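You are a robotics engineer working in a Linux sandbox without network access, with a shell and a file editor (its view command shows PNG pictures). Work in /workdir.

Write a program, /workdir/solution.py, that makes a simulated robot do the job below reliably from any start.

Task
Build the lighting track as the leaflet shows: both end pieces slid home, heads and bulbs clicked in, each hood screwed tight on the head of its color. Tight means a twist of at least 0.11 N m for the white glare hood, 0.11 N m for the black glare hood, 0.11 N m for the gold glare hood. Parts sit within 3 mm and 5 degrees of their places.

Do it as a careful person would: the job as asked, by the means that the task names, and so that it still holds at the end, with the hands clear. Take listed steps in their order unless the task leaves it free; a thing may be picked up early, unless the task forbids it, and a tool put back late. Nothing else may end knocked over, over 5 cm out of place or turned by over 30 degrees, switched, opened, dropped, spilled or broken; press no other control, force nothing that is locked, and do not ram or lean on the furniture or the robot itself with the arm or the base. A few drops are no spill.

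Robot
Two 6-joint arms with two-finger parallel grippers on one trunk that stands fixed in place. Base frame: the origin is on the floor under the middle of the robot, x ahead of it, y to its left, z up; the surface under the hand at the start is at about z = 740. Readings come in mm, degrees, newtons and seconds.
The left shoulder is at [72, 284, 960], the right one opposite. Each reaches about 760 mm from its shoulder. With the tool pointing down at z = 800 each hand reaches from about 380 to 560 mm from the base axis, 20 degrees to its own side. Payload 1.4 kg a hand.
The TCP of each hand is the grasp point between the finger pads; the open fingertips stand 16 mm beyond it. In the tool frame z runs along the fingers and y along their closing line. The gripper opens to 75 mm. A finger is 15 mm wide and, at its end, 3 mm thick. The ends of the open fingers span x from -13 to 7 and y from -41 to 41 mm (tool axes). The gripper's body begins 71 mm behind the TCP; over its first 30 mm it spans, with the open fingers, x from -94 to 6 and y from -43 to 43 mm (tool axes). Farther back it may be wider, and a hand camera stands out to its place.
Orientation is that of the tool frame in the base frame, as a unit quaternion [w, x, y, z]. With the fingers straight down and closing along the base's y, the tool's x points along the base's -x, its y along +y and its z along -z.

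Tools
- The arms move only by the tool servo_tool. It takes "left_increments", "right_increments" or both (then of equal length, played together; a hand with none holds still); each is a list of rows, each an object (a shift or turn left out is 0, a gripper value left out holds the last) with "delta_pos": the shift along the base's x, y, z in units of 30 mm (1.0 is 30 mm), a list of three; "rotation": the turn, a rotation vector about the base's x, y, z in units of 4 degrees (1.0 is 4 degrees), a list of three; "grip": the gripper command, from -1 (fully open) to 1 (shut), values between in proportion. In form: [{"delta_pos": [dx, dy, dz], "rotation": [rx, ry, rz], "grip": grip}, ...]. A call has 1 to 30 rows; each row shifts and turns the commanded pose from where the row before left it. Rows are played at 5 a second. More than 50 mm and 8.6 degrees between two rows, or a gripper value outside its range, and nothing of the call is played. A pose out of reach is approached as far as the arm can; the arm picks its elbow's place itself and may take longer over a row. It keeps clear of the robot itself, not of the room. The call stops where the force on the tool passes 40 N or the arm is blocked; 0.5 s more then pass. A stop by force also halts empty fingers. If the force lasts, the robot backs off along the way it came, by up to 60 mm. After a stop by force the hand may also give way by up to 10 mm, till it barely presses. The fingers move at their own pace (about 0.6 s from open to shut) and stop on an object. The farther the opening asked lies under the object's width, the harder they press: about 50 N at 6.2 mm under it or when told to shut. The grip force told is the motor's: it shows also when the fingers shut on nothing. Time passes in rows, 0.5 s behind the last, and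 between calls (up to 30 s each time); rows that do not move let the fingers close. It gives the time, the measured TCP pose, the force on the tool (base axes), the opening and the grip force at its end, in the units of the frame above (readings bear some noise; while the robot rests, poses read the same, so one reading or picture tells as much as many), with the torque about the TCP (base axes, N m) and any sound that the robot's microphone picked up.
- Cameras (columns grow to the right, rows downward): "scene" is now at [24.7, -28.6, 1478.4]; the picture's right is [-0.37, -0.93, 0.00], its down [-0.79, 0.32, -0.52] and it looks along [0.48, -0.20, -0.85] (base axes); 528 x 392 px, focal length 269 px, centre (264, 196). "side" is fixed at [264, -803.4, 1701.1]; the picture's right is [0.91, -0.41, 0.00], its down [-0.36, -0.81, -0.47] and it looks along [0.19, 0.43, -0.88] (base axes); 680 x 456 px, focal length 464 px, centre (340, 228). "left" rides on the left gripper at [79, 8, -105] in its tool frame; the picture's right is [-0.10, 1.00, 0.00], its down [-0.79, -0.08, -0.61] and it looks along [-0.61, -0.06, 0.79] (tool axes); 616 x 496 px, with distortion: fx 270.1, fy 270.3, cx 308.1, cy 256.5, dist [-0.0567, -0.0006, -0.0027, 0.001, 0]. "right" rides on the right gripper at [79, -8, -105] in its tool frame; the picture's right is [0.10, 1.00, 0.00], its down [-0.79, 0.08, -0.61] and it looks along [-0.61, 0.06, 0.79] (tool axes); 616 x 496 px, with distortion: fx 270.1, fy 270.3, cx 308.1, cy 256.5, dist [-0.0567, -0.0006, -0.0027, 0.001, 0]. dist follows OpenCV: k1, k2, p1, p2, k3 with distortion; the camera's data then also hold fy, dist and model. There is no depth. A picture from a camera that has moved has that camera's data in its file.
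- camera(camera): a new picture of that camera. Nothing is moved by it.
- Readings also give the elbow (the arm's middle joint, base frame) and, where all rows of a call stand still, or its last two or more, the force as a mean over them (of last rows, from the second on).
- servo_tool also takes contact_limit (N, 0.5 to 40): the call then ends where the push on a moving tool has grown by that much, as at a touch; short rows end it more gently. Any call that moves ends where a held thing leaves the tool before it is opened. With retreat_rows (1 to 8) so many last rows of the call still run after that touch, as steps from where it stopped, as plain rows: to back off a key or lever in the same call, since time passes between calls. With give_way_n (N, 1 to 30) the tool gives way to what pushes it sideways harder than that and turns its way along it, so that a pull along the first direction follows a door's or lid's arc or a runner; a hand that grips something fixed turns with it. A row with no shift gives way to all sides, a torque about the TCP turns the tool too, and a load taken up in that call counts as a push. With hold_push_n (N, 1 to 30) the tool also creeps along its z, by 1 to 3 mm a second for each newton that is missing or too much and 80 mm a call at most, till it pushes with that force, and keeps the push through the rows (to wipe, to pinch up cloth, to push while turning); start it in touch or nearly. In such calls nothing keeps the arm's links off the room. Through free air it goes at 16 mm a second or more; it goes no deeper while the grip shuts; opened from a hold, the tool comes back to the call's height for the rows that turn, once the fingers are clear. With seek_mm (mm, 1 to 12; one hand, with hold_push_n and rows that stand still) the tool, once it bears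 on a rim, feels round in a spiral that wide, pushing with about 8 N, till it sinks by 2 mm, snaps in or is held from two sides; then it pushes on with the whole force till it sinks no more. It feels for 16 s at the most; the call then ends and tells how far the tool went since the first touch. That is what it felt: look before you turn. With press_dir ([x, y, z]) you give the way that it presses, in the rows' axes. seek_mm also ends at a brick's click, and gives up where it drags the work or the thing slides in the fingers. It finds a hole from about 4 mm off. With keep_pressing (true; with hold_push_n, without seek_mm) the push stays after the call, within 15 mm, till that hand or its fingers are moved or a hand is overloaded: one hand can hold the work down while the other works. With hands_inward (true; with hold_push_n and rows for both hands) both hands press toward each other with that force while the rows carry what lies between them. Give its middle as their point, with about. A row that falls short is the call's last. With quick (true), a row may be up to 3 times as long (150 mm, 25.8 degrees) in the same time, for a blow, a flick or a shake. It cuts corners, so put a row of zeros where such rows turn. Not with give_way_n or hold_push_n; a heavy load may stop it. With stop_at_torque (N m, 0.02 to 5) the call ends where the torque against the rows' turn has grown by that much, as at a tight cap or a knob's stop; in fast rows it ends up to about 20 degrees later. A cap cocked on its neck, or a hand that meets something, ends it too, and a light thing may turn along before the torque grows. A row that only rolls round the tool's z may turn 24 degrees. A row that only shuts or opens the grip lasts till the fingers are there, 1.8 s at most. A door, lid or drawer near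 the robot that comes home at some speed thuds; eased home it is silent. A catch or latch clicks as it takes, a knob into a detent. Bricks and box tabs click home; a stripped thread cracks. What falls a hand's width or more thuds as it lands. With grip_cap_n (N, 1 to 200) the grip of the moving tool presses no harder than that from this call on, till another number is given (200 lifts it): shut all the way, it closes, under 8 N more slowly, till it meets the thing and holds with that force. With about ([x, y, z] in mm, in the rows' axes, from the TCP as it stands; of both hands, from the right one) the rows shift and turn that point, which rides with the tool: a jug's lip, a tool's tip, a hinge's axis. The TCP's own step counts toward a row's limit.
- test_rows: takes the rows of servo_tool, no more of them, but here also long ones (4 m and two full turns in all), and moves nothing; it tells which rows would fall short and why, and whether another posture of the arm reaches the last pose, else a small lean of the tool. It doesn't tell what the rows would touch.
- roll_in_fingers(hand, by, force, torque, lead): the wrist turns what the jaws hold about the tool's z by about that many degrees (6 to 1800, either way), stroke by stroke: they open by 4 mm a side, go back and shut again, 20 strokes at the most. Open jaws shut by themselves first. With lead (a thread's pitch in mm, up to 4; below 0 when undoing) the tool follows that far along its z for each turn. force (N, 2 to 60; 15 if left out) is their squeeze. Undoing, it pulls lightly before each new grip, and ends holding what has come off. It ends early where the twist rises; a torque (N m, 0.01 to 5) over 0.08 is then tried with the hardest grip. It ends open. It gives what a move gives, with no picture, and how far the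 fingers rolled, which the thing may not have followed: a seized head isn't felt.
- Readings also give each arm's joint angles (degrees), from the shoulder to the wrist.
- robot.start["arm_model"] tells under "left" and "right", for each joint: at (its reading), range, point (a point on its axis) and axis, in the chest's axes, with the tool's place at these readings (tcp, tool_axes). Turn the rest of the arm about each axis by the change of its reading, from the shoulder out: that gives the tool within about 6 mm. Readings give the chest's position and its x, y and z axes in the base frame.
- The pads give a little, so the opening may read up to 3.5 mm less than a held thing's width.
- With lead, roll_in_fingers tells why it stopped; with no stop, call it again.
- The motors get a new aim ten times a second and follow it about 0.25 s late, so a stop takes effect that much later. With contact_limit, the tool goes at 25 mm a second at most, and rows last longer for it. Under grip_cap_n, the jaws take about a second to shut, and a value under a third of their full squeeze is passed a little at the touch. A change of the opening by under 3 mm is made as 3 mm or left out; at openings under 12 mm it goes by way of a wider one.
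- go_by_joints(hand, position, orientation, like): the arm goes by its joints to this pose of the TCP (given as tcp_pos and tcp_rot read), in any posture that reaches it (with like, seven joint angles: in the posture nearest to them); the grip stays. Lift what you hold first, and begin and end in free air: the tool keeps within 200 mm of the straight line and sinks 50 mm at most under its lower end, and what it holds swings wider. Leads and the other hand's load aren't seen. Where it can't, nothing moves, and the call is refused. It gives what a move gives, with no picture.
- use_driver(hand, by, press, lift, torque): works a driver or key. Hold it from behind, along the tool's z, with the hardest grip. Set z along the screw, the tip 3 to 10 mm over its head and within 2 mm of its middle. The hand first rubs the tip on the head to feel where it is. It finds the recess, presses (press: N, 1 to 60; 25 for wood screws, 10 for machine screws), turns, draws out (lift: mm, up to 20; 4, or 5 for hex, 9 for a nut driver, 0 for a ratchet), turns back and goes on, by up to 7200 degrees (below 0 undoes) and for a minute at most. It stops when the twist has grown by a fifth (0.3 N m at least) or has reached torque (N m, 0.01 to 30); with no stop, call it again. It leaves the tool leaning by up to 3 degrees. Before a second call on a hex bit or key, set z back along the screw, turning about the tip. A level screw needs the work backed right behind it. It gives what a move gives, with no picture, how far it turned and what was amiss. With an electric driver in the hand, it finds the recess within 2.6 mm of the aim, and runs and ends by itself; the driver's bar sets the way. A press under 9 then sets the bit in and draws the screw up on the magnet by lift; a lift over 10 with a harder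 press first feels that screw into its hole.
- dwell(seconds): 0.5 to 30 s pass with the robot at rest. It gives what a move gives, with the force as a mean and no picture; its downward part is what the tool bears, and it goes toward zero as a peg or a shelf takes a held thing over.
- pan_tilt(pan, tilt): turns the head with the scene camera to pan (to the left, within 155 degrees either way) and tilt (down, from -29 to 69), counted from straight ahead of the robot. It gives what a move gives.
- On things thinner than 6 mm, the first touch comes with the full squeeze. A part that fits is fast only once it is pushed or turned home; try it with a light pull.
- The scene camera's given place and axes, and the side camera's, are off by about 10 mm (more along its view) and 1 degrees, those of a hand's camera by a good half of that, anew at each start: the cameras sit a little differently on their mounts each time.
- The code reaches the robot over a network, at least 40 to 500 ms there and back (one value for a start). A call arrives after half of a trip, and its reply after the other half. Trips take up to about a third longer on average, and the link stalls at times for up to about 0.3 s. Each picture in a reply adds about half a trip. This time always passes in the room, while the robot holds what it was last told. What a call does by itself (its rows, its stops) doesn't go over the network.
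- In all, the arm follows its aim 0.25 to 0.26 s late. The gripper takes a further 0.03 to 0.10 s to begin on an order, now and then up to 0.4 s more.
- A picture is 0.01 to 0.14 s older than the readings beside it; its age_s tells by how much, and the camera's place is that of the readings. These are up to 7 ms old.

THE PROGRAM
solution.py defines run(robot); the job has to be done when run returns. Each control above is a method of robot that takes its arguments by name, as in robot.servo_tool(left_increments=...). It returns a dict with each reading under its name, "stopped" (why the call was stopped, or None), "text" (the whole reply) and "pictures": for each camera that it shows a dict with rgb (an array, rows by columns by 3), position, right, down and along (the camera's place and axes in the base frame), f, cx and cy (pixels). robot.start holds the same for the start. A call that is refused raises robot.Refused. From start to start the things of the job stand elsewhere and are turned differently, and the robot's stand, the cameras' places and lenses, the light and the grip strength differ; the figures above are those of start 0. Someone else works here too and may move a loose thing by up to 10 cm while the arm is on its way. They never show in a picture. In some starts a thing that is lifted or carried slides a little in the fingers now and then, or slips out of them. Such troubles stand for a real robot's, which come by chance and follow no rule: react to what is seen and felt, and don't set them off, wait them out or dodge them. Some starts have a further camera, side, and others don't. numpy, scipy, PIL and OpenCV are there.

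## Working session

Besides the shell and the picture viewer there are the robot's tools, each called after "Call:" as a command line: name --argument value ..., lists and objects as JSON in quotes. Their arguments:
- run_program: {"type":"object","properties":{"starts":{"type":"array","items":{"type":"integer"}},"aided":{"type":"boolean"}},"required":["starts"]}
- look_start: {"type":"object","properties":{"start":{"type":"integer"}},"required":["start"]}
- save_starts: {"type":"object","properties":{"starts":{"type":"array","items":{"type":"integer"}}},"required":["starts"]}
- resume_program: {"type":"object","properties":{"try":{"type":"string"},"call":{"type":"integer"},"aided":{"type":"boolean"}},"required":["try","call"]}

Start 0 reads:
time: 0.0
left_tcp_pos: [271.3, -29.8, 967.2]
left_tcp_rot: [-0.001, 0.004, 1.0, -0.004]
left_contact_force: [-1.5, 0.1, -0.3]
left_ft_torque: [-0.02, -0.01, -0.01]
left_width: 75.0
left_finger_force: 0.0
left_joint angles: [52.1, 33.3, 0.0, 64.4, 81.9, 89.6, 51.6]
left_elbow: [161.1, 170.0, 1180.8]
right_tcp_pos: [158.2, -539.0, 1013.2]
right_tcp_rot: [-0.001, 0.005, 1.0, -0.002]
right_contact_force: [-1.3, -0.1, -0.6]
right_ft_torque: [0.04, 0.01, 0.03]
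right_width: 75.0
right_finger_force: 0.0
right_joint angles: [-59.2, 1.7, 0.0, 95.3, 82.9, 90.2, -58.6]
right_elbow: [74.1, -324.0, 1224.1]
chest position: [0.2, 0.1, 960.0]
chest axes: [[1.0, 0.0004, 0.0], [-0.0004, 1.0, 0.0], [0.0, 0.0, 1.0]]
head pan, tilt: [-22.0, 58.5]
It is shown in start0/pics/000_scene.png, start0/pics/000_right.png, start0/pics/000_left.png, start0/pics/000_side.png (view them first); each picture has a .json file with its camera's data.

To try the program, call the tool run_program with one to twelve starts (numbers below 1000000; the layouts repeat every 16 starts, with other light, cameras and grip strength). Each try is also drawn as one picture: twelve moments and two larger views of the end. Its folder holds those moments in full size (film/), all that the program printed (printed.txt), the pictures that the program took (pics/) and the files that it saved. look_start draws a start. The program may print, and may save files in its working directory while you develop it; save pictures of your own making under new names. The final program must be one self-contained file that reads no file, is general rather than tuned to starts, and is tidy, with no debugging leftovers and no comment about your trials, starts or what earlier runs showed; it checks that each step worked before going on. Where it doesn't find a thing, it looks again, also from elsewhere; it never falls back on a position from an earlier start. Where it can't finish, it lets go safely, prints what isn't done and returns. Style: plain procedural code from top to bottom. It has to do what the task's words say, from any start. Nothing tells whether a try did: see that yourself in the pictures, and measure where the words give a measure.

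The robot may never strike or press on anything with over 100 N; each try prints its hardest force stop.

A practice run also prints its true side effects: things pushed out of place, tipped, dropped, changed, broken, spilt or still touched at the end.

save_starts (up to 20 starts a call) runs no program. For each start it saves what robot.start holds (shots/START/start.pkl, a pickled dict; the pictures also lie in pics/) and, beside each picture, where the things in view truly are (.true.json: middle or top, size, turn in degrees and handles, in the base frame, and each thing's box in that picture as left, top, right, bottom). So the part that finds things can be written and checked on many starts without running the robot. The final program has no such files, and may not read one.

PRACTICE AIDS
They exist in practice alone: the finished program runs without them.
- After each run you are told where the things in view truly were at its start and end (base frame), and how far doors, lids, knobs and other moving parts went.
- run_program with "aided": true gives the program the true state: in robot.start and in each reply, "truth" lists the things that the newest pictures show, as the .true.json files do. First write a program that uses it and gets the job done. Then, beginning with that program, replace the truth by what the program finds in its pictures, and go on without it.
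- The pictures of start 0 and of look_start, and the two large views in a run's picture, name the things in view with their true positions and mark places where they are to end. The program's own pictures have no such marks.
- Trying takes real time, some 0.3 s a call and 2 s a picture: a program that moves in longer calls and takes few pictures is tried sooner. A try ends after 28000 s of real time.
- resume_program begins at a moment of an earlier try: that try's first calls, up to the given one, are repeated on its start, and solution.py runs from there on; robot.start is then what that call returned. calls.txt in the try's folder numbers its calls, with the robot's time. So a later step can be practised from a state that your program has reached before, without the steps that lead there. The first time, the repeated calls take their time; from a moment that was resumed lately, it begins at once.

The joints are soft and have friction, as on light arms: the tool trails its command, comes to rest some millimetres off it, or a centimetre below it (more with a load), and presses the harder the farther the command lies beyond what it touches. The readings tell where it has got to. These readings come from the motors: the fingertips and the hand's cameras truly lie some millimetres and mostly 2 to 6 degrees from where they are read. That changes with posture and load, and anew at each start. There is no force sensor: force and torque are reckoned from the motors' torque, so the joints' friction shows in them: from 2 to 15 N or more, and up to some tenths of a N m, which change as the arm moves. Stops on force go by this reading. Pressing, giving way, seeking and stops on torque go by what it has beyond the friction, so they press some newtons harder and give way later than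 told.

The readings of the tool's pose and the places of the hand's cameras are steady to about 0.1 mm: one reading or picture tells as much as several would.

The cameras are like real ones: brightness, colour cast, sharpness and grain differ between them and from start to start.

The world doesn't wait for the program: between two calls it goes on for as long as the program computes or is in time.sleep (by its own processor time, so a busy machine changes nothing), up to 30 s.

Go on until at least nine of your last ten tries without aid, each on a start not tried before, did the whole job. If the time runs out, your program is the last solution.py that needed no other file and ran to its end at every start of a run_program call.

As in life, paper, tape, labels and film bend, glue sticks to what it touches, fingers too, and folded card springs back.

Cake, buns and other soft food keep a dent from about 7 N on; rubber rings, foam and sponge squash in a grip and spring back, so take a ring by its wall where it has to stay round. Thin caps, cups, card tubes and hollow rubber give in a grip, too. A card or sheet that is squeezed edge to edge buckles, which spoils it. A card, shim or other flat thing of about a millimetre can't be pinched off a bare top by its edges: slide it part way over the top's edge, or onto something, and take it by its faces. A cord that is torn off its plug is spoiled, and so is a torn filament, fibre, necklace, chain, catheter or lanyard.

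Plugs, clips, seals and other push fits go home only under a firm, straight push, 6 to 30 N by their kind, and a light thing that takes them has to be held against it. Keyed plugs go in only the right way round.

```bash
cd /workdir; ls -laR . | head -60; nproc; free -g; python3 -c "import cv2, scipy, numpy; print(cv2.__version__, scipy.__version__, numpy.__version__)"; pip list 2>/dev/null | head -80
```

```text
.:
total 16
drwxr-xr-x  4 agent agent 4096 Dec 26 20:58 .
drwxr-xr-x 22 root  root  4096 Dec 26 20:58 ..
drwxr-xr-x  2 agent agent 4096 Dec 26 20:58 pics
drwxr-xr-x  3 agent agent 4096 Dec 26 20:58 start0

./pics:
total 8
drwxr-xr-x 2 agent agent 4096 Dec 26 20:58 .
drwxr-xr-x 4 agent agent 4096 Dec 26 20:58 ..

./start0:
total 12
drwxr-xr-x 3 agent agent 4096 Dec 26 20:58 .
drwxr-xr-x 4 agent agent 4096 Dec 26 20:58 ..
drwxr-xr-x 2 agent agent 4096 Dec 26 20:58 pics

./start0/pics:
total 1484
drwxr-xr-x 2 agent agent   4096 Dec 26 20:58 .
drwxr-xr-x 3 agent agent   4096 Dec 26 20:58 ..
-rw-r--r-- 1 agent agent    277 Jan  1  1970 000_left.json
-rw-r--r-- 1 agent agent 402985 Jan  1  1970 000_left.png
-rw-r--r-- 1 agent agent    276 Jan  1  1970 000_right.json
-rw-r--r-- 1 agent agent 358956 Jan  1  1970 000_right.png
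-rw-r--r-- 1 agent agent    194 Jan  1  1970 000_scene.json
-rw-r--r-- 1 agent agent 318737 Jan  1  1970 000_scene.png
-rw-r--r-- 1 agent agent    195 Jan  1  1970 000_side.json
-rw-r--r-- 1 agent agent 406455 Jan  1  1970 000_side.png
2
               total        used        free      shared  buff/cache   available
Mem:               3           0           3           0           0           3
Swap:              0           0           0
4.12.0 1.16.1 2.3.5
```

View /workdir/start0/pics/000_scene.png

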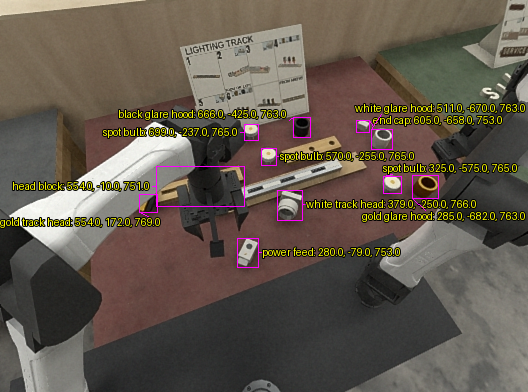

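View /workdir/start0/pics/000_right.png

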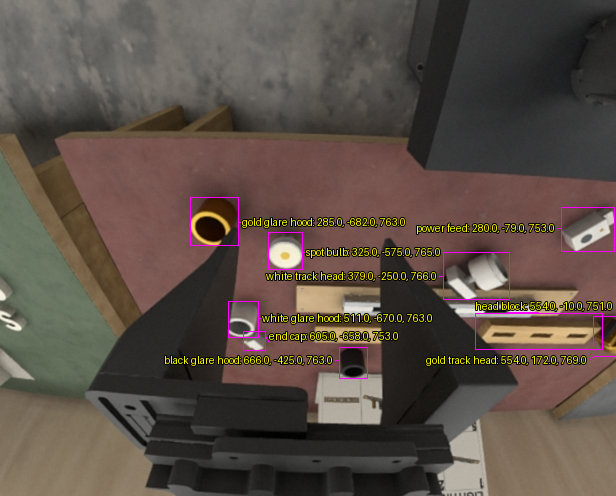

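View /workdir/start0/pics/000_left.png

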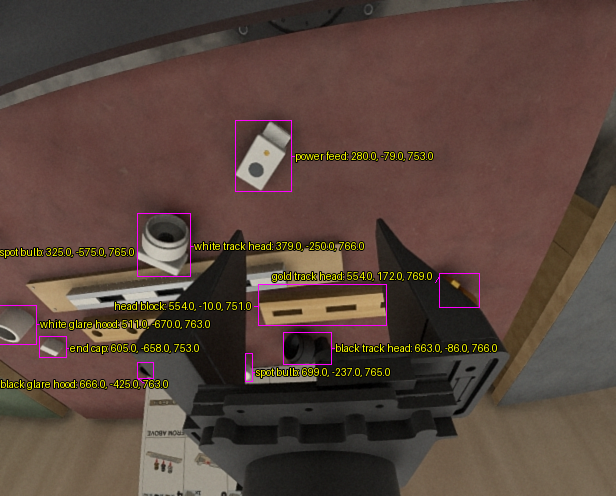

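View /workdir/start0/pics/000_side.png

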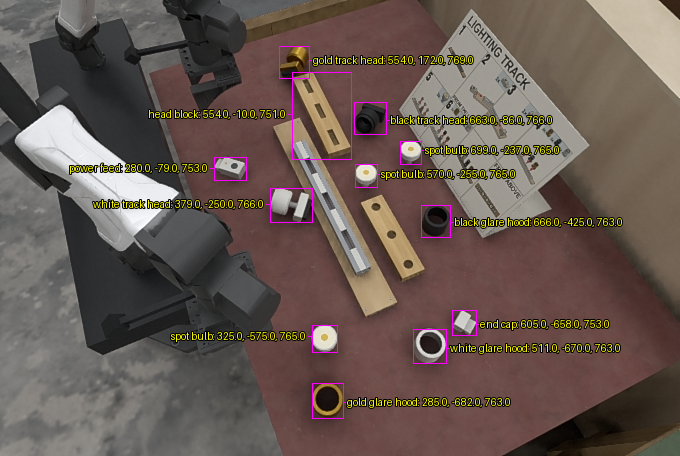

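Call:
save_starts --starts '[0,1,2,3,4,5,6,7,8,9,10,11,12,13,14,15]'

```text
shots/0: start.pkl, pics/000_scene.true.json, pics/000_right.true.json, pics/000_left.true.json, pics/000_side.true.json
shots/1: start.pkl, pics/000_scene.true.json, pics/000_right.true.json, pics/000_left.true.json, pics/000_side.true.json
shots/2: start.pkl, pics/000_scene.true.json, pics/000_right.true.json, pics/000_left.true.json, pics/000_side.true.json
shots/3: start.pkl, pics/000_scene.true.json, pics/000_right.true.json, pics/000_left.true.json, pics/000_side.true.json
shots/4: start.pkl, pics/000_scene.true.json, pics/000_right.true.json, pics/000_left.true.json, pics/000_side.true.json
shots/5: start.pkl, pics/000_scene.true.json, pics/000_right.true.json, pics/000_left.true.json, pics/000_side.true.json
shots/6: start.pkl, pics/000_scene.true.json, pics/000_right.true.json, pics/000_left.true.json, pics/000_side.true.json
shots/7: start.pkl, pics/000_scene.true.json, pics/000_right.true.json, pics/000_left.true.json, pics/000_side.true.json
shots/8: start.pkl, pics/000_scene.true.json, pics/000_right.true.json, pics/000_left.true.json, pics/000_side.true.json
shots/9: start.pkl, pics/000_scene.true.json, pics/000_right.true.json, pics/000_left.true.json, pics/000_side.true.json
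shots/10: start.pkl, pics/000_scene.true.json, pics/000_right.true.json, pics/000_left.true.json, pics/000_side.true.json
shots/11: start.pkl, pics/000_scene.true.json, pics/000_right.true.json, pics/000_left.true.json, pics/000_side.true.json
shots/12: start.pkl, pics/000_scene.true.json, pics/000_right.true.json, pics/000_left.true.json, pics/000_side.true.json
shots/13: start.pkl, pics/000_scene.true.json, pics/000_right.true.json, pics/000_left.true.json, pics/000_side.true.json
shots/14: start.pkl, pics/000_scene.true.json, pics/000_right.true.json, pics/000_left.true.json, pics/000_side.true.json
shots/15: start.pkl, pics/000_scene.true.json, pics/000_right.true.json, pics/000_left.true.json, pics/000_side.true.json
```

```bash
cd /workdir; cat start0/pics/*.json; ls -R shots | head -40
```

```text
{"position": [192.3, -20.4, 1071.1], "right": [0.1063, 0.9943, -0.0088], "down": [0.7873, -0.0787, 0.6115], "along": [0.6073, -0.0719, -0.7912], "f": 270.1, "cx": 308.1, "cy": 256.5, "fy": 270.3, "dist": [-0.0567, -0.0006, -0.0027, 0.001, 0], "model": "radial", "age_s": 0.025}{"position": [79.2, -546.2, 1118.0], "right": [-0.0873, 0.9962, -0.0019], "down": [0.7893, 0.0703, 0.6099], "along": [0.6078, 0.0517, -0.7925], "f": 270.1, "cx": 308.1, "cy": 256.5, "fy": 270.3, "dist": [-0.0567, -0.0006, -0.0027, 0.001, 0], "model": "radial", "age_s": 0.033}{"position": [24.7, -28.6, 1478.4], "right": [-0.3747, -0.9271, 0.0], "down": [-0.7908, 0.3196, -0.522], "along": [0.4839, -0.1956, -0.853], "f": 269.2, "cx": 264.0, "cy": 196.0, "age_s": 0.047}{"position": [264.0, -803.4, 1701.1], "right": [0.9124, -0.4092, 0.0], "down": [-0.3614, -0.8058, -0.4691], "along": [0.192, 0.428, -0.8832], "f": 464.2, "cx": 340.0, "cy": 228.0, "age_s": 0.077}shots:
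0
1
10
11
12
13
14
15
2
3
4
5
6
7
8
9

shots/0:
pics
start.pkl

shots/0/pics:
000_left.json
000_left.png
000_left.true.json
000_right.json
000_right.png
000_right.true.json
000_scene.json
000_scene.png
000_scene.true.json
000_side.json
000_side.png
000_side.true.json

shots/1:
pics
start.pkl
```

```bash
cd /workdir; cat shots/0/pics/000_side.true.json; echo; python3 -c "
import pickle
d=pickle.load(open('shots/0/start.pkl','rb'))
for k,v in d.items():
    if k=='pictures':
        for c,p in v.items(): print(c,{kk:(vv if kk!='rgb' else vv.shape) for kk,vv in p.items()})
    else: print(k,':',v)
"; ls shots/*/pics/*side.png
```

```text
{"time_s": 0.0, "things": [{"name": "power feed", "centre": [280.0, -79.0, 753.0], "size": [72.0, 36.0, 26.0], "yaw": 136.0, "tilt": 0, "foot_top_z": [740.0, 766.0], "box": [214, 157, 246, 180]}, {"name": "end cap", "centre": [605.0, -658.0, 753.0], "size": [38.0, 36.0, 26.0], "yaw": 122.0, "tilt": 0, "foot_top_z": [740.0, 766.0], "box": [452, 310, 476, 335]}, {"name": "white track head", "centre": [379.0, -250.0, 766.0], "size": [62.0, 58.0, 89.0], "yaw": -128.0, "tilt": 77, "foot_top_z": [726.0, 807.0], "box": [270, 188, 312, 222]}, {"name": "black track head", "centre": [663.0, -86.0, 766.0], "size": [62.0, 58.0, 89.0], "yaw": -49.0, "tilt": 74, "foot_top_z": [725.0, 806.0], "box": [354, 102, 386, 134]}, {"name": "gold track head", "centre": [554.0, 172.0, 769.0], "size": [62.0, 58.0, 89.0], "yaw": 137.0, "tilt": 90, "foot_top_z": [729.0, 809.0], "box": [279, 46, 309, 78]}, {"name": "spot bulb", "centre": [570.0, -255.0, 765.0], "size": [50.0, 50.0, 51.0], "yaw": 7.0, "tilt": 0, "foot_top_z": [740.0, 791.0], "box": [355, 164, 377, 187]}, {"name": "spot bulb", "centre": [699.0, -237.0, 765.0], "size": [50.0, 50.0, 51.0], "yaw": 111.0, "tilt":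 0, "foot_top_z": [740.0, 791.0], "box": [400, 141, 421, 164]}, {"name": "spot bulb", "centre": [325.0, -575.0, 765.0], "size": [50.0, 50.0, 51.0], "yaw": 64.0, "tilt": 0, "foot_top_z": [740.0, 791.0], "box": [312, 325, 337, 352]}, {"name": "white glare hood", "centre": [511.0, -670.0, 763.0], "size": [58.0, 58.0, 46.0], "yaw": -12.0, "tilt": 0, "foot_top_z": [740.0, 786.0], "box": [413, 329, 446, 363]}, {"name": "black glare hood", "centre": [666.0, -425.0, 763.0], "size": [58.0, 58.0, 46.0], "yaw": -151.0, "tilt": 0, "foot_top_z": [740.0, 786.0], "box": [421, 205, 450, 237]}, {"name": "gold glare hood", "centre": [285.0, -682.0, 763.0], "size": [58.0, 58.0, 46.0], "yaw": -23.0, "tilt": 0, "foot_top_z": [740.0, 786.0], "box": [312, 383, 343, 418]}, {"name": "head block", "centre": [554.0, -10.0, 751.0], "size": [280.0, 60.0, 22.0], "yaw": -93.0, "tilt": 0, "foot_top_z": [740.0, 762.0], "box": [292, 72, 351, 159]}]}
stopped : None
text : time: 0.0
left_tcp_pos: [271.3, -29.8, 967.2]
left_tcp_rot: [-0.001, 0.004, 1.0, -0.004]
left_contact_force: [-1.5, 0.1, -0.3]
left_ft_torque: [-0.02, -0.01, -0.01]
left_width: 75.0
left_finger_force: 0.0
left_joint angles: [52.1, 33.3, 0.0, 64.4, 81.9, 89.6, 51.6]
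left_elbow: [161.1, 170.0, 1180.8]
right_tcp_pos: [158.2, -539.0, 1013.2]
right_tcp_rot: [-0.001, 0.005, 1.0, -0.002]
right_contact_force: [-1.3, -0.1, -0.6]
right_ft_torque: [0.04, 0.01, 0.03]
right_width: 75.0
right_finger_force: 0.0
right_joint angles: [-59.2, 1.7, 0.0, 95.3, 82.9, 90.2, -58.6]
right_elbow: [74.1, -324.0, 1224.1]
chest position: [0.2, 0.1, 960.0]
chest axes: [[1.0, 0.0004, 0.0], [-0.0004, 1.0, 0.0], [0.0, 0.0, 1.0]]
head pan, tilt: [-22.0, 58.5]
time : 0.0
left_tcp_pos : [271.3, -29.8, 967.2]
left_tcp_rot : [-0.001, 0.004, 1.0, -0.004]
left_contact_force : [-1.5, 0.1, -0.3]
left_ft_torque : [-0.02, -0.01, -0.01]
left_width : 75.0
left_finger_force : 0.0
left_joint angles : [52.1, 33.3, 0.0, 64.4, 81.9, 89.6, 51.6]
left_elbow : [161.1, 170.0, 1180.8]
right_tcp_pos : [158.2, -539.0, 1013.2]
right_tcp_rot : [-0.001, 0.005, 1.0, -0.002]
right_contact_force : [-1.3, -0.1, -0.6]
right_ft_torque : [0.04, 0.01, 0.03]
right_width : 75.0
right_finger_force : 0.0
right_joint angles : [-59.2, 1.7, 0.0, 95.3, 82.9, 90.2, -58.6]
right_elbow : [74.1, -324.0, 1224.1]
chest position : [0.2, 0.1, 960.0]
chest axes : [[1.0, 0.0004, 0.0], [-0.0004, 1.0, 0.0], [0.0, 0.0, 1.0]]
head pan, tilt : [-22.0, 58.5]
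scene {'position': array([  24.7,  -28.6, 1478.4]), 'right': array([-0.3747, -0.9271,  0.    ]), 'down': array([-0.7908,  0.3196, -0.522 ]), 'along': array([ 0.4839, -0.1956, -0.853 ]), 'f': 269.2, 'cx': 264.0, 'cy': 196.0, 'age_s': 0.047, 'rgb': (392, 528, 3)}
right {'position': array([  79.2, -546.2, 1118. ]), 'right': array([-0.0873,  0.9962, -0.0019]), 'down': array([0.7893, 0.0703, 0.6099]), 'along': array([ 0.6078,  0.0517, -0.7925]), 'f': 270.1, 'cx': 308.1, 'cy': 256.5, 'fy': 270.3, 'dist': array([-0.0567, -0.0006, -0.0027,  0.001 ,  0.    ]), 'model': 'radial', 'age_s': 0.033, 'rgb': (496, 616, 3)}
left {'position': array([ 192.3,  -20.4, 1071.1]), 'right': array([ 0.1063,  0.9943, -0.0088]), 'down': array([ 0.7873, -0.0787,  0.6115]), 'along': array([ 0.6073, -0.0719, -0.7912]), 'f': 270.1, 'cx': 308.1, 'cy': 256.5, 'fy': 270.3, 'dist': array([-0.0567, -0.0006, -0.0027,  0.001 ,  0.    ]), 'model': 'radial', 'age_s': 0.025, 'rgb': (496, 616, 3)}
side {'position': array([ 264. , -803.4, 1701.1]), 'right': array([ 0.9124, -0.4092,  0.    ]), 'down': array([-0.3614, -0.8058, -0.4691]), 'along': array([ 0.192 ,  0.428 , -0.8832]), 'f': 464.2, 'cx': 340.0, 'cy': 228.0, 'age_s': 0.077, 'rgb': (456, 680, 3)}
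arm_model : {'left': {'at': [52.14, 33.28, 0.0, 64.44, 81.89, 89.62, 51.62], 'range': [[-148.0, 173.0], [-88.0, 118.0], [0.0, 0.0], [2.0, 175.0], [-88.0, 88.0], [2.0, 178.0], [-118.0, 118.0]], 'point': [[60.0, 300.0, -40.9], [72.3, 284.2, 0.0], [72.3, 284.2, 0.0], [161.2, 169.8, 220.7], [315.1, -28.2, 247.3], [339.7, -59.8, 173.5], [315.4, -28.9, 138.0]], 'axis': [[0.0, 0.0, -1.0], [0.7895, 0.6138, 0.0], [0.0, 0.0, 0.0], [0.7895, 0.6138, 0.0], [0.7895, 0.6138, 0.0], [0.6137, -0.7895, 0.0068], [0.001, 0.0094, 1.0]], 'slides': [False, False, False, False, False, False, False], 'tcp': [271.3, -29.8, 7.0], 'tool_axes': [[-1.0, 0.0091, 0.0009], [0.0091, 0.9999, -0.0095], [-0.001, -0.0094, -1.0]]}, 'right': {'at': [-59.21, 1.68, 0.0, 95.3, 82.92, 90.18, -58.61], 'range': [[-148.0, 173.0], [-88.0, 118.0], [0.0, 0.0], [2.0, 175.0], [-88.0, 88.0], [2.0, 178.0], [-118.0, 118.0]], 'point': [[60.0, -300.0, -40.9], [70.3, -317.2, 0.0], [70.3, -317.2, 0.0], [74.2, -323.8, 263.9], [202.4, -539.0, 293.6], [222.7, -573.1, 219.7], [202.4, -539.2, 184.3]], 'axis': [[0.0, 0.0, 1.0], [0.8591, 0.5118, 0.0], [0.0, 0.0, 0.0], [0.8591, 0.5118, 0.0], [0.8591, 0.5118, 0.0], [-0.5118, 0.8591, -0.0017], [-0.0019, -0.0031, -1.0]], 'slides': [False, False, False, False, False, False, False], 'tcp': [158.2, -539.2, 53.4], 'tool_axes': [[-0.9999, 0.0105, 0.0018], [0.0105, 0.9999, -0.0031], [-0.0019, -0.0031, -1.0]]}}
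shots/0/pics/000_side.png
shots/1/pics/000_side.png
shots/10/pics/000_side.png
shots/11/pics/000_side.png
shots/12/pics/000_side.png
shots/13/pics/000_side.png
shots/14/pics/000_side.png
shots/15/pics/000_side.png
shots/2/pics/000_side.png
shots/3/pics/000_side.png
shots/4/pics/000_side.png
shots/5/pics/000_side.png
shots/6/pics/000_side.png
shots/7/pics/000_side.png
shots/8/pics/000_side.png
shots/9/pics/000_side.png
```

```bash
cd /workdir; python3 -c "
import cv2
im=cv2.imread('shots/0/pics/000_side.png')
cv2.imwrite('pics/a.png',cv2.resize(im[0:260,380:620],None,fx=4,fy=4,interpolation=cv2.INTER_CUBIC))
cv2.imwrite('pics/b.png',cv2.resize(im[30:340,200:480],None,fx=4,fy=4,interpolation=cv2.INTER_CUBIC))
"
```

```text
(no output)
```

View /workdir/pics/a.png

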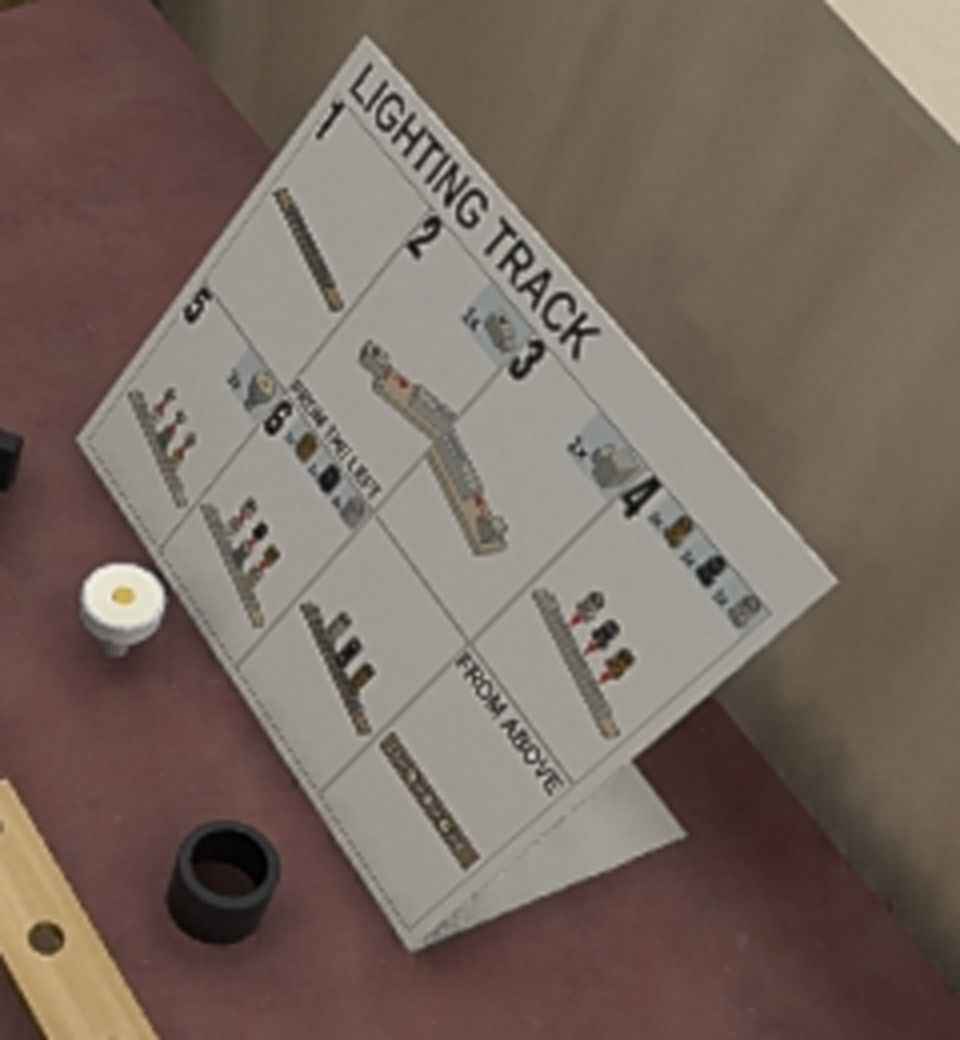

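View /workdir/pics/b.png

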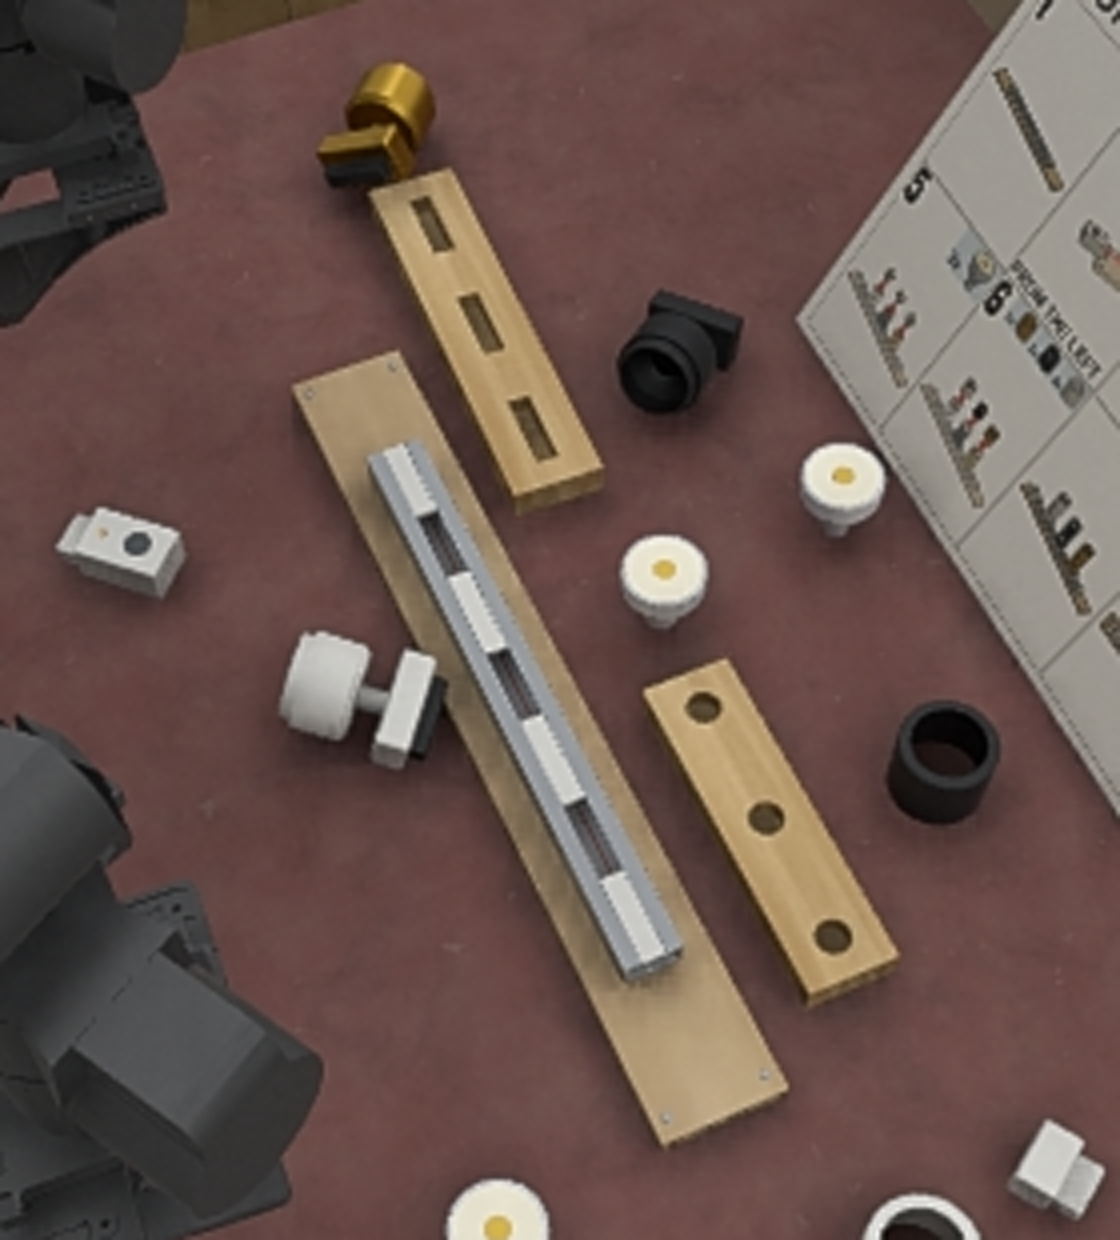

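```bash
cd /workdir; python3 -c "
import cv2, numpy as np
for g in range(4):
    ims=[]
    for s in range(4*g,4*g+4):
        im=cv2.imread(f'shots/{s}/pics/000_side.png'); print(s,im.shape)
        im=cv2.resize(im,(850,570),interpolation=cv2.INTER_CUBIC)
        cv2.putText(im,str(s),(10,30),0,1,(0,255,255),2)
        ims.append(im)
    cv2.imwrite(f'pics/side{g}.png',np.vstack([np.hstack(ims[:2]),np.hstack(ims[2:])]))
"
python3 - <<'E'
import json,glob,pickle
for s in range(16):
    T={}
    for f in glob.glob(f'/workdir/shots/{s}/pics/*.true.json'):
        for t in json.load(open(f))['things']:
            T[(t['name'],tuple(t['centre']))]=t
    d=pickle.load(open(f'/workdir/shots/{s}/start.pkl','rb'))
    print('---',s,d['left_tcp_pos'],d['right_tcp_pos'],d['head pan, tilt'])
    print('; '.join(f"{k[0]} {[int(v) for v in t['centre']]} y{int(t['yaw'])} t{t['tilt']}" for k,t in sorted(T.items())))
E
```

```text
0 (456, 680, 3)
1 (456, 680, 3)
2 (456, 680, 3)
3 (456, 680, 3)
4 (456, 680, 3)
5 (456, 680, 3)
6 (456, 680, 3)
7 (456, 680, 3)
8 (456, 680, 3)
9 (456, 680, 3)
10 (456, 680, 3)
11 (456, 680, 3)
12 (456, 680, 3)
13 (456, 680, 3)
14 (456, 680, 3)
15 (456, 680, 3)
--- 0 [271.3, -29.8, 967.2] [158.2, -539.0, 1013.2] [-22.0, 58.5]
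black glare hood [666, -425, 763] y-151 t0; black track head [663, -86, 766] y-49 t74; end cap [605, -658, 753] y122 t0; gold glare hood [285, -682, 763] y-23 t0; gold track head [554, 172, 769] y137 t90; head block [554, -10, 751] y-93 t0; power feed [280, -79, 753] y136 t0; spot bulb [325, -575, 765] y64 t0; spot bulb [570, -255, 765] y7 t0; spot bulb [699, -237, 765] y111 t0; white glare hood [511, -670, 763] y-12 t0; white track head [379, -250, 766] y-128 t77
--- 1 [286.2, 417.7, 963.6] [343.9, -194.7, 966.6] [-13.6, 59.4]
black glare hood [596, -563, 763] y-160 t0; black track head [660, 369, 769] y97 t87; bulb block [608, -215, 751] y-90 t0; end cap [418, -24, 753] y97 t0; gold glare hood [440, -460, 763] y-157 t0; gold track head [555, 242, 766] y166 t78; power feed [322, -56, 753] y-88 t0; spot bulb [611, -23, 765] y30 t0; spot bulb [662, -202, 765] y-144 t0; spot bulb [726, -80, 765] y-12 t0; white glare hood [562, -448, 763] y1 t0; white track head [408, 287, 766] y-125 t74
--- 2 [269.0, 55.6, 966.2] [220.8, -500.1, 998.7] [-15.1, 59.3]
black glare hood [539, -429, 763] y-97 t0; black track head [523, 0, 768] y1 t84; end cap [367, -222, 753] y-163 t0; gold glare hood [329, -574, 763] y-130 t0; gold track head [600, 290, 776] y61 t102; head block [561, 190, 751] y-90 t0; power feed [372, 340, 753] y170 t0; spot bulb [291, -215, 765] y10 t0; spot bulb [590, -529, 765] y-11 t0; spot bulb [687, -246, 759] y-99 t67; white glare hood [664, -380, 763] y-88 t0; white track head [382, 169, 768] y85 t70
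--- 3 [311.8, 118.6, 966.5] [303.3, -140.2, 966.4] [-7.9, 62.2]
black glare hood [288, -210, 763] y10 t0; black track head [613, 266, 766] y-64 t74; bulb block [508, -65, 751] y-90 t0; end cap [286, 26, 753] y87 t0; gold glare hood [307, -399, 763] y-38 t0; gold track head [587, 369, 766] y-33 t74; head block [503, 317, 751] y-85 t0; power feed [254, 302, 753] y58 t0; spot bulb [451, -222, 765] y-29 t0; spot bulb [582, 114, 765] y-58 t0; spot bulb [626, -115, 765] y-33 t0; white glare hood [466, -326, 763] y-136 t0; white track head [297, 178, 766] y166 t74
--- 4 [298.2, 394.0, 959.8] [204.2, -519.3, 966.0] [-14.8, 56.2]
black glare hood [501, -537, 763] y-104 t0; black track head [403, 218, 766] y44 t74; end cap [241, -472, 753] y-120 t0; gold glare hood [498, -450, 763] y-10 t0; gold track head [487, -39, 769] y15 t90; head block [511, 140, 751] y-90 t0; power feed [225, 49, 753] y122 t0; spot bulb [315, -225, 765] y151 t0; spot bulb [409, -507, 765] y38 t0; spot bulb [622, 49, 765] y-131 t0; white glare hood [610, -488, 763] y139 t0; white track head [475, 325, 766] y100 t74
--- 5 [289.1, 323.0, 1009.1] [310.5, -362.6, 967.4] [10.2, 54.1]
black glare hood [625, -159, 763] y124 t0; black track head [385, 404, 778] y180 t79; bulb block [508, 35, 751] y-90 t0; end cap [362, -202, 753] y-61 t0; gold glare hood [267, 120, 763] y-51 t0; gold track head [641, 473, 766] y-6 t74; head block [574, 453, 751] y-89 t0; power feed [364, 546, 753] y119 t0; spot bulb [292, -285, 765] y59 t0; spot bulb [517, 228, 765] y152 t0; spot bulb [612, 195, 765] y-147 t0; white glare hood [490, -291, 763] y36 t0; white track head [334, 260, 768] y98 t69
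--- 6 [317.2, 102.1, 966.5] [243.5, -481.7, 1025.8] [3.5, 55.4]
black glare hood [306, -292, 763] y40 t0; black track head [384, 261, 766] y7 t74; bulb block [558, -165, 751] y-90 t0; end cap [271, -23, 753] y153 t0; gold glare hood [404, -367, 763] y-25 t0; gold track head [409, 458, 766] y115 t74; head block [561, 240, 751] y-90 t0; power feed [373, 376, 753] y123 t0; spot bulb [440, -554, 765] y130 t0; spot bulb [621, -225, 759] y-93 t67; spot bulb [640, -321, 765] y12 t0; white glare hood [587, -511, 763] y169 t0; white track head [636, -50, 766] y11 t74
--- 7 [254.5, 301.9, 1022.6] [309.5, -362.3, 964.3] [16.2, 62.5]
black glare hood [634, -278, 763] y-85 t0; black track head [475, 451, 780] y158 t87; end cap [245, -81, 753] y90 t0; gold glare hood [545, -202, 763] y120 t0; gold track head [509, 658, 769] y173 t90; power feed [286, 363, 753] y-108 t0; spot bulb [304, 117, 765] y-80 t0; spot bulb [367, 287, 765] y-61 t0; spot bulb [553, -74, 765] y106 t0; white glare hood [646, -75, 763] y69 t0; white track head [534, 306, 772] y49 t95
--- 8 [339.5, 204.9, 966.2] [268.2, -448.9, 965.2] [-3.3, 55.1]
black glare hood [700, 57, 763] y5 t0; black track head [465, 335, 766] y-24 t74; end cap [745, -94, 753] y-12 t0; gold glare hood [515, -478, 763] y-146 t0; gold track head [546, 287, 777] y89 t72; head block [661, 290, 751] y-90 t0; power feed [387, 462, 753] y83 t0; spot bulb [507, 63, 765] y-32 t0; spot bulb [513, -185, 765] y167 t0; spot bulb [776, -358, 765] y-143 t0; white glare hood [457, -340, 763] y117 t0; white track head [469, 198, 766] y40 t74
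--- 9 [158.8, 537.8, 1015.9] [273.3, 8.6, 967.0] [28.1, 59.7]
black glare hood [238, 166, 763] y-36 t0; black track head [613, 592, 766] y-36 t74; bulb block [508, 235, 751] y-90 t0; end cap [510, 41, 753] y-141 t0; gold glare hood [534, -130, 763] y76 t0; gold track head [310, 738, 766] y-86 t74; power feed [499, 796, 753] y-18 t0; spot bulb [256, 268, 765] y-22 t0; spot bulb [300, 515, 765] y57 t0; spot bulb [594, 331, 765] y-109 t0; white glare hood [606, 184, 763] y-58 t0; white track head [525, 424, 766] y-112 t74
--- 10 [281.3, 340.5, 965.8] [313.9, -346.9, 964.1] [18.9, 63.4]
black glare hood [607, -69, 763] y66 t0; black track head [595, 501, 766] y-21 t74; bulb block [540, 206, 751] y-87 t0; end cap [356, -64, 753] y-49 t0; gold glare hood [342, -214, 763] y120 t0; gold track head [353, 705, 766] y-137 t74; head block [511, 540, 751] y-90 t0; power feed [220, 436, 753] y8 t0; spot bulb [213, 185, 765] y-154 t0; spot bulb [502, 358, 765] y-91 t0; spot bulb [597, 220, 765] y-138 t0; white glare hood [532, -187, 763] y55 t0; white track head [330, 218, 766] y-150 t74
--- 11 [250.0, 470.4, 964.8] [266.9, -450.0, 965.7] [6.0, 51.5]
black glare hood [706, -83, 763] y124 t0; black track head [422, 212, 766] y-65 t74; end cap [334, 12, 753] y113 t0; gold glare hood [466, -403, 763] y-89 t0; gold track head [496, 419, 766] y-36 t74; power feed [343, 453, 753] y21 t0; spot bulb [388, -231, 765] y13 t0; spot bulb [590, 91, 765] y170 t0; spot bulb [730, -225, 765] y12 t0; white glare hood [561, -279, 763] y55 t0; white track head [697, 156, 766] y-151 t74
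--- 12 [299.1, 339.0, 1025.0] [307.4, -368.1, 964.1] [20.1, 62.3]
black glare hood [600, -35, 763] y14 t0; black track head [348, 363, 768] y-17 t85; end cap [292, -231, 753] y-80 t0; gold glare hood [381, -246, 763] y177 t0; gold track head [331, 217, 767] y-44 t83; head block [498, 365, 751] y-88 t0; power feed [227, 446, 753] y-47 t0; spot bulb [554, -175, 765] y54 t0; spot bulb [579, 118, 765] y83 t0; spot bulb [585, 370, 765] y-108 t0; white glare hood [652, -179, 763] y-4 t0; white track head [438, 550, 766] y123 t74
--- 13 [282.2, 182.5, 1008.9] [275.4, -437.3, 964.1] [1.6, 60.2]
black glare hood [509, -504, 763] y38 t0; black track head [644, 222, 766] y20 t74; end cap [260, -162, 753] y-37 t0; gold glare hood [308, -419, 763] y-117 t0; gold track head [468, 423, 766] y-158 t74; head block [561, 290, 751] y-90 t0; power feed [463, 522, 753] y-53 t0; spot bulb [330, 242, 765] y68 t0; spot bulb [642, -118, 765] y152 t0; spot bulb [645, -23, 765] y-57 t0; white glare hood [714, -255, 763] y26 t0; white track head [539, 116, 771] y34 t93
--- 14 [223.6, 497.3, 1020.5] [286.6, -416.9, 1005.1] [5.6, 53.5]
black glare hood [537, -219, 763] y159 t0; black track head [309, 444, 766] y39 t74; end cap [306, -30, 753] y45 t0; gold glare hood [374, -366, 763] y-116 t0; gold track head [564, 488, 766] y2 t74; head block [493, 436, 751] y-87 t0; power feed [567, 193, 753] y-101 t0; spot bulb [303, 167, 765] y84 t0; spot bulb [385, -247, 765] y59 t0; spot bulb [596, 35, 765] y-146 t0; white glare hood [594, -90, 763] y-153 t0; white track head [542, 626, 766] y-88 t74
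--- 15 [261.9, 296.1, 1015.1] [313.1, -346.7, 963.1] [25.4, 59.2]
black glare hood [560, -149, 763] y-12 t0; black track head [363, 440, 766] y-79 t74; bulb block [558, 185, 751] y-90 t0; end cap [612, -63, 753] y-4 t0; gold glare hood [273, 162, 763] y-93 t0; gold track head [652, 278, 766] y-74 t74; power feed [247, 411, 753] y98 t0; spot bulb [327, 302, 765] y-77 t0; spot bulb [511, 101, 765] y-84 t0; spot bulb [576, 377, 765] y161 t0; white glare hood [659, 95, 763] y72 t0; white track head [524, 593, 770] y-159 t92
```

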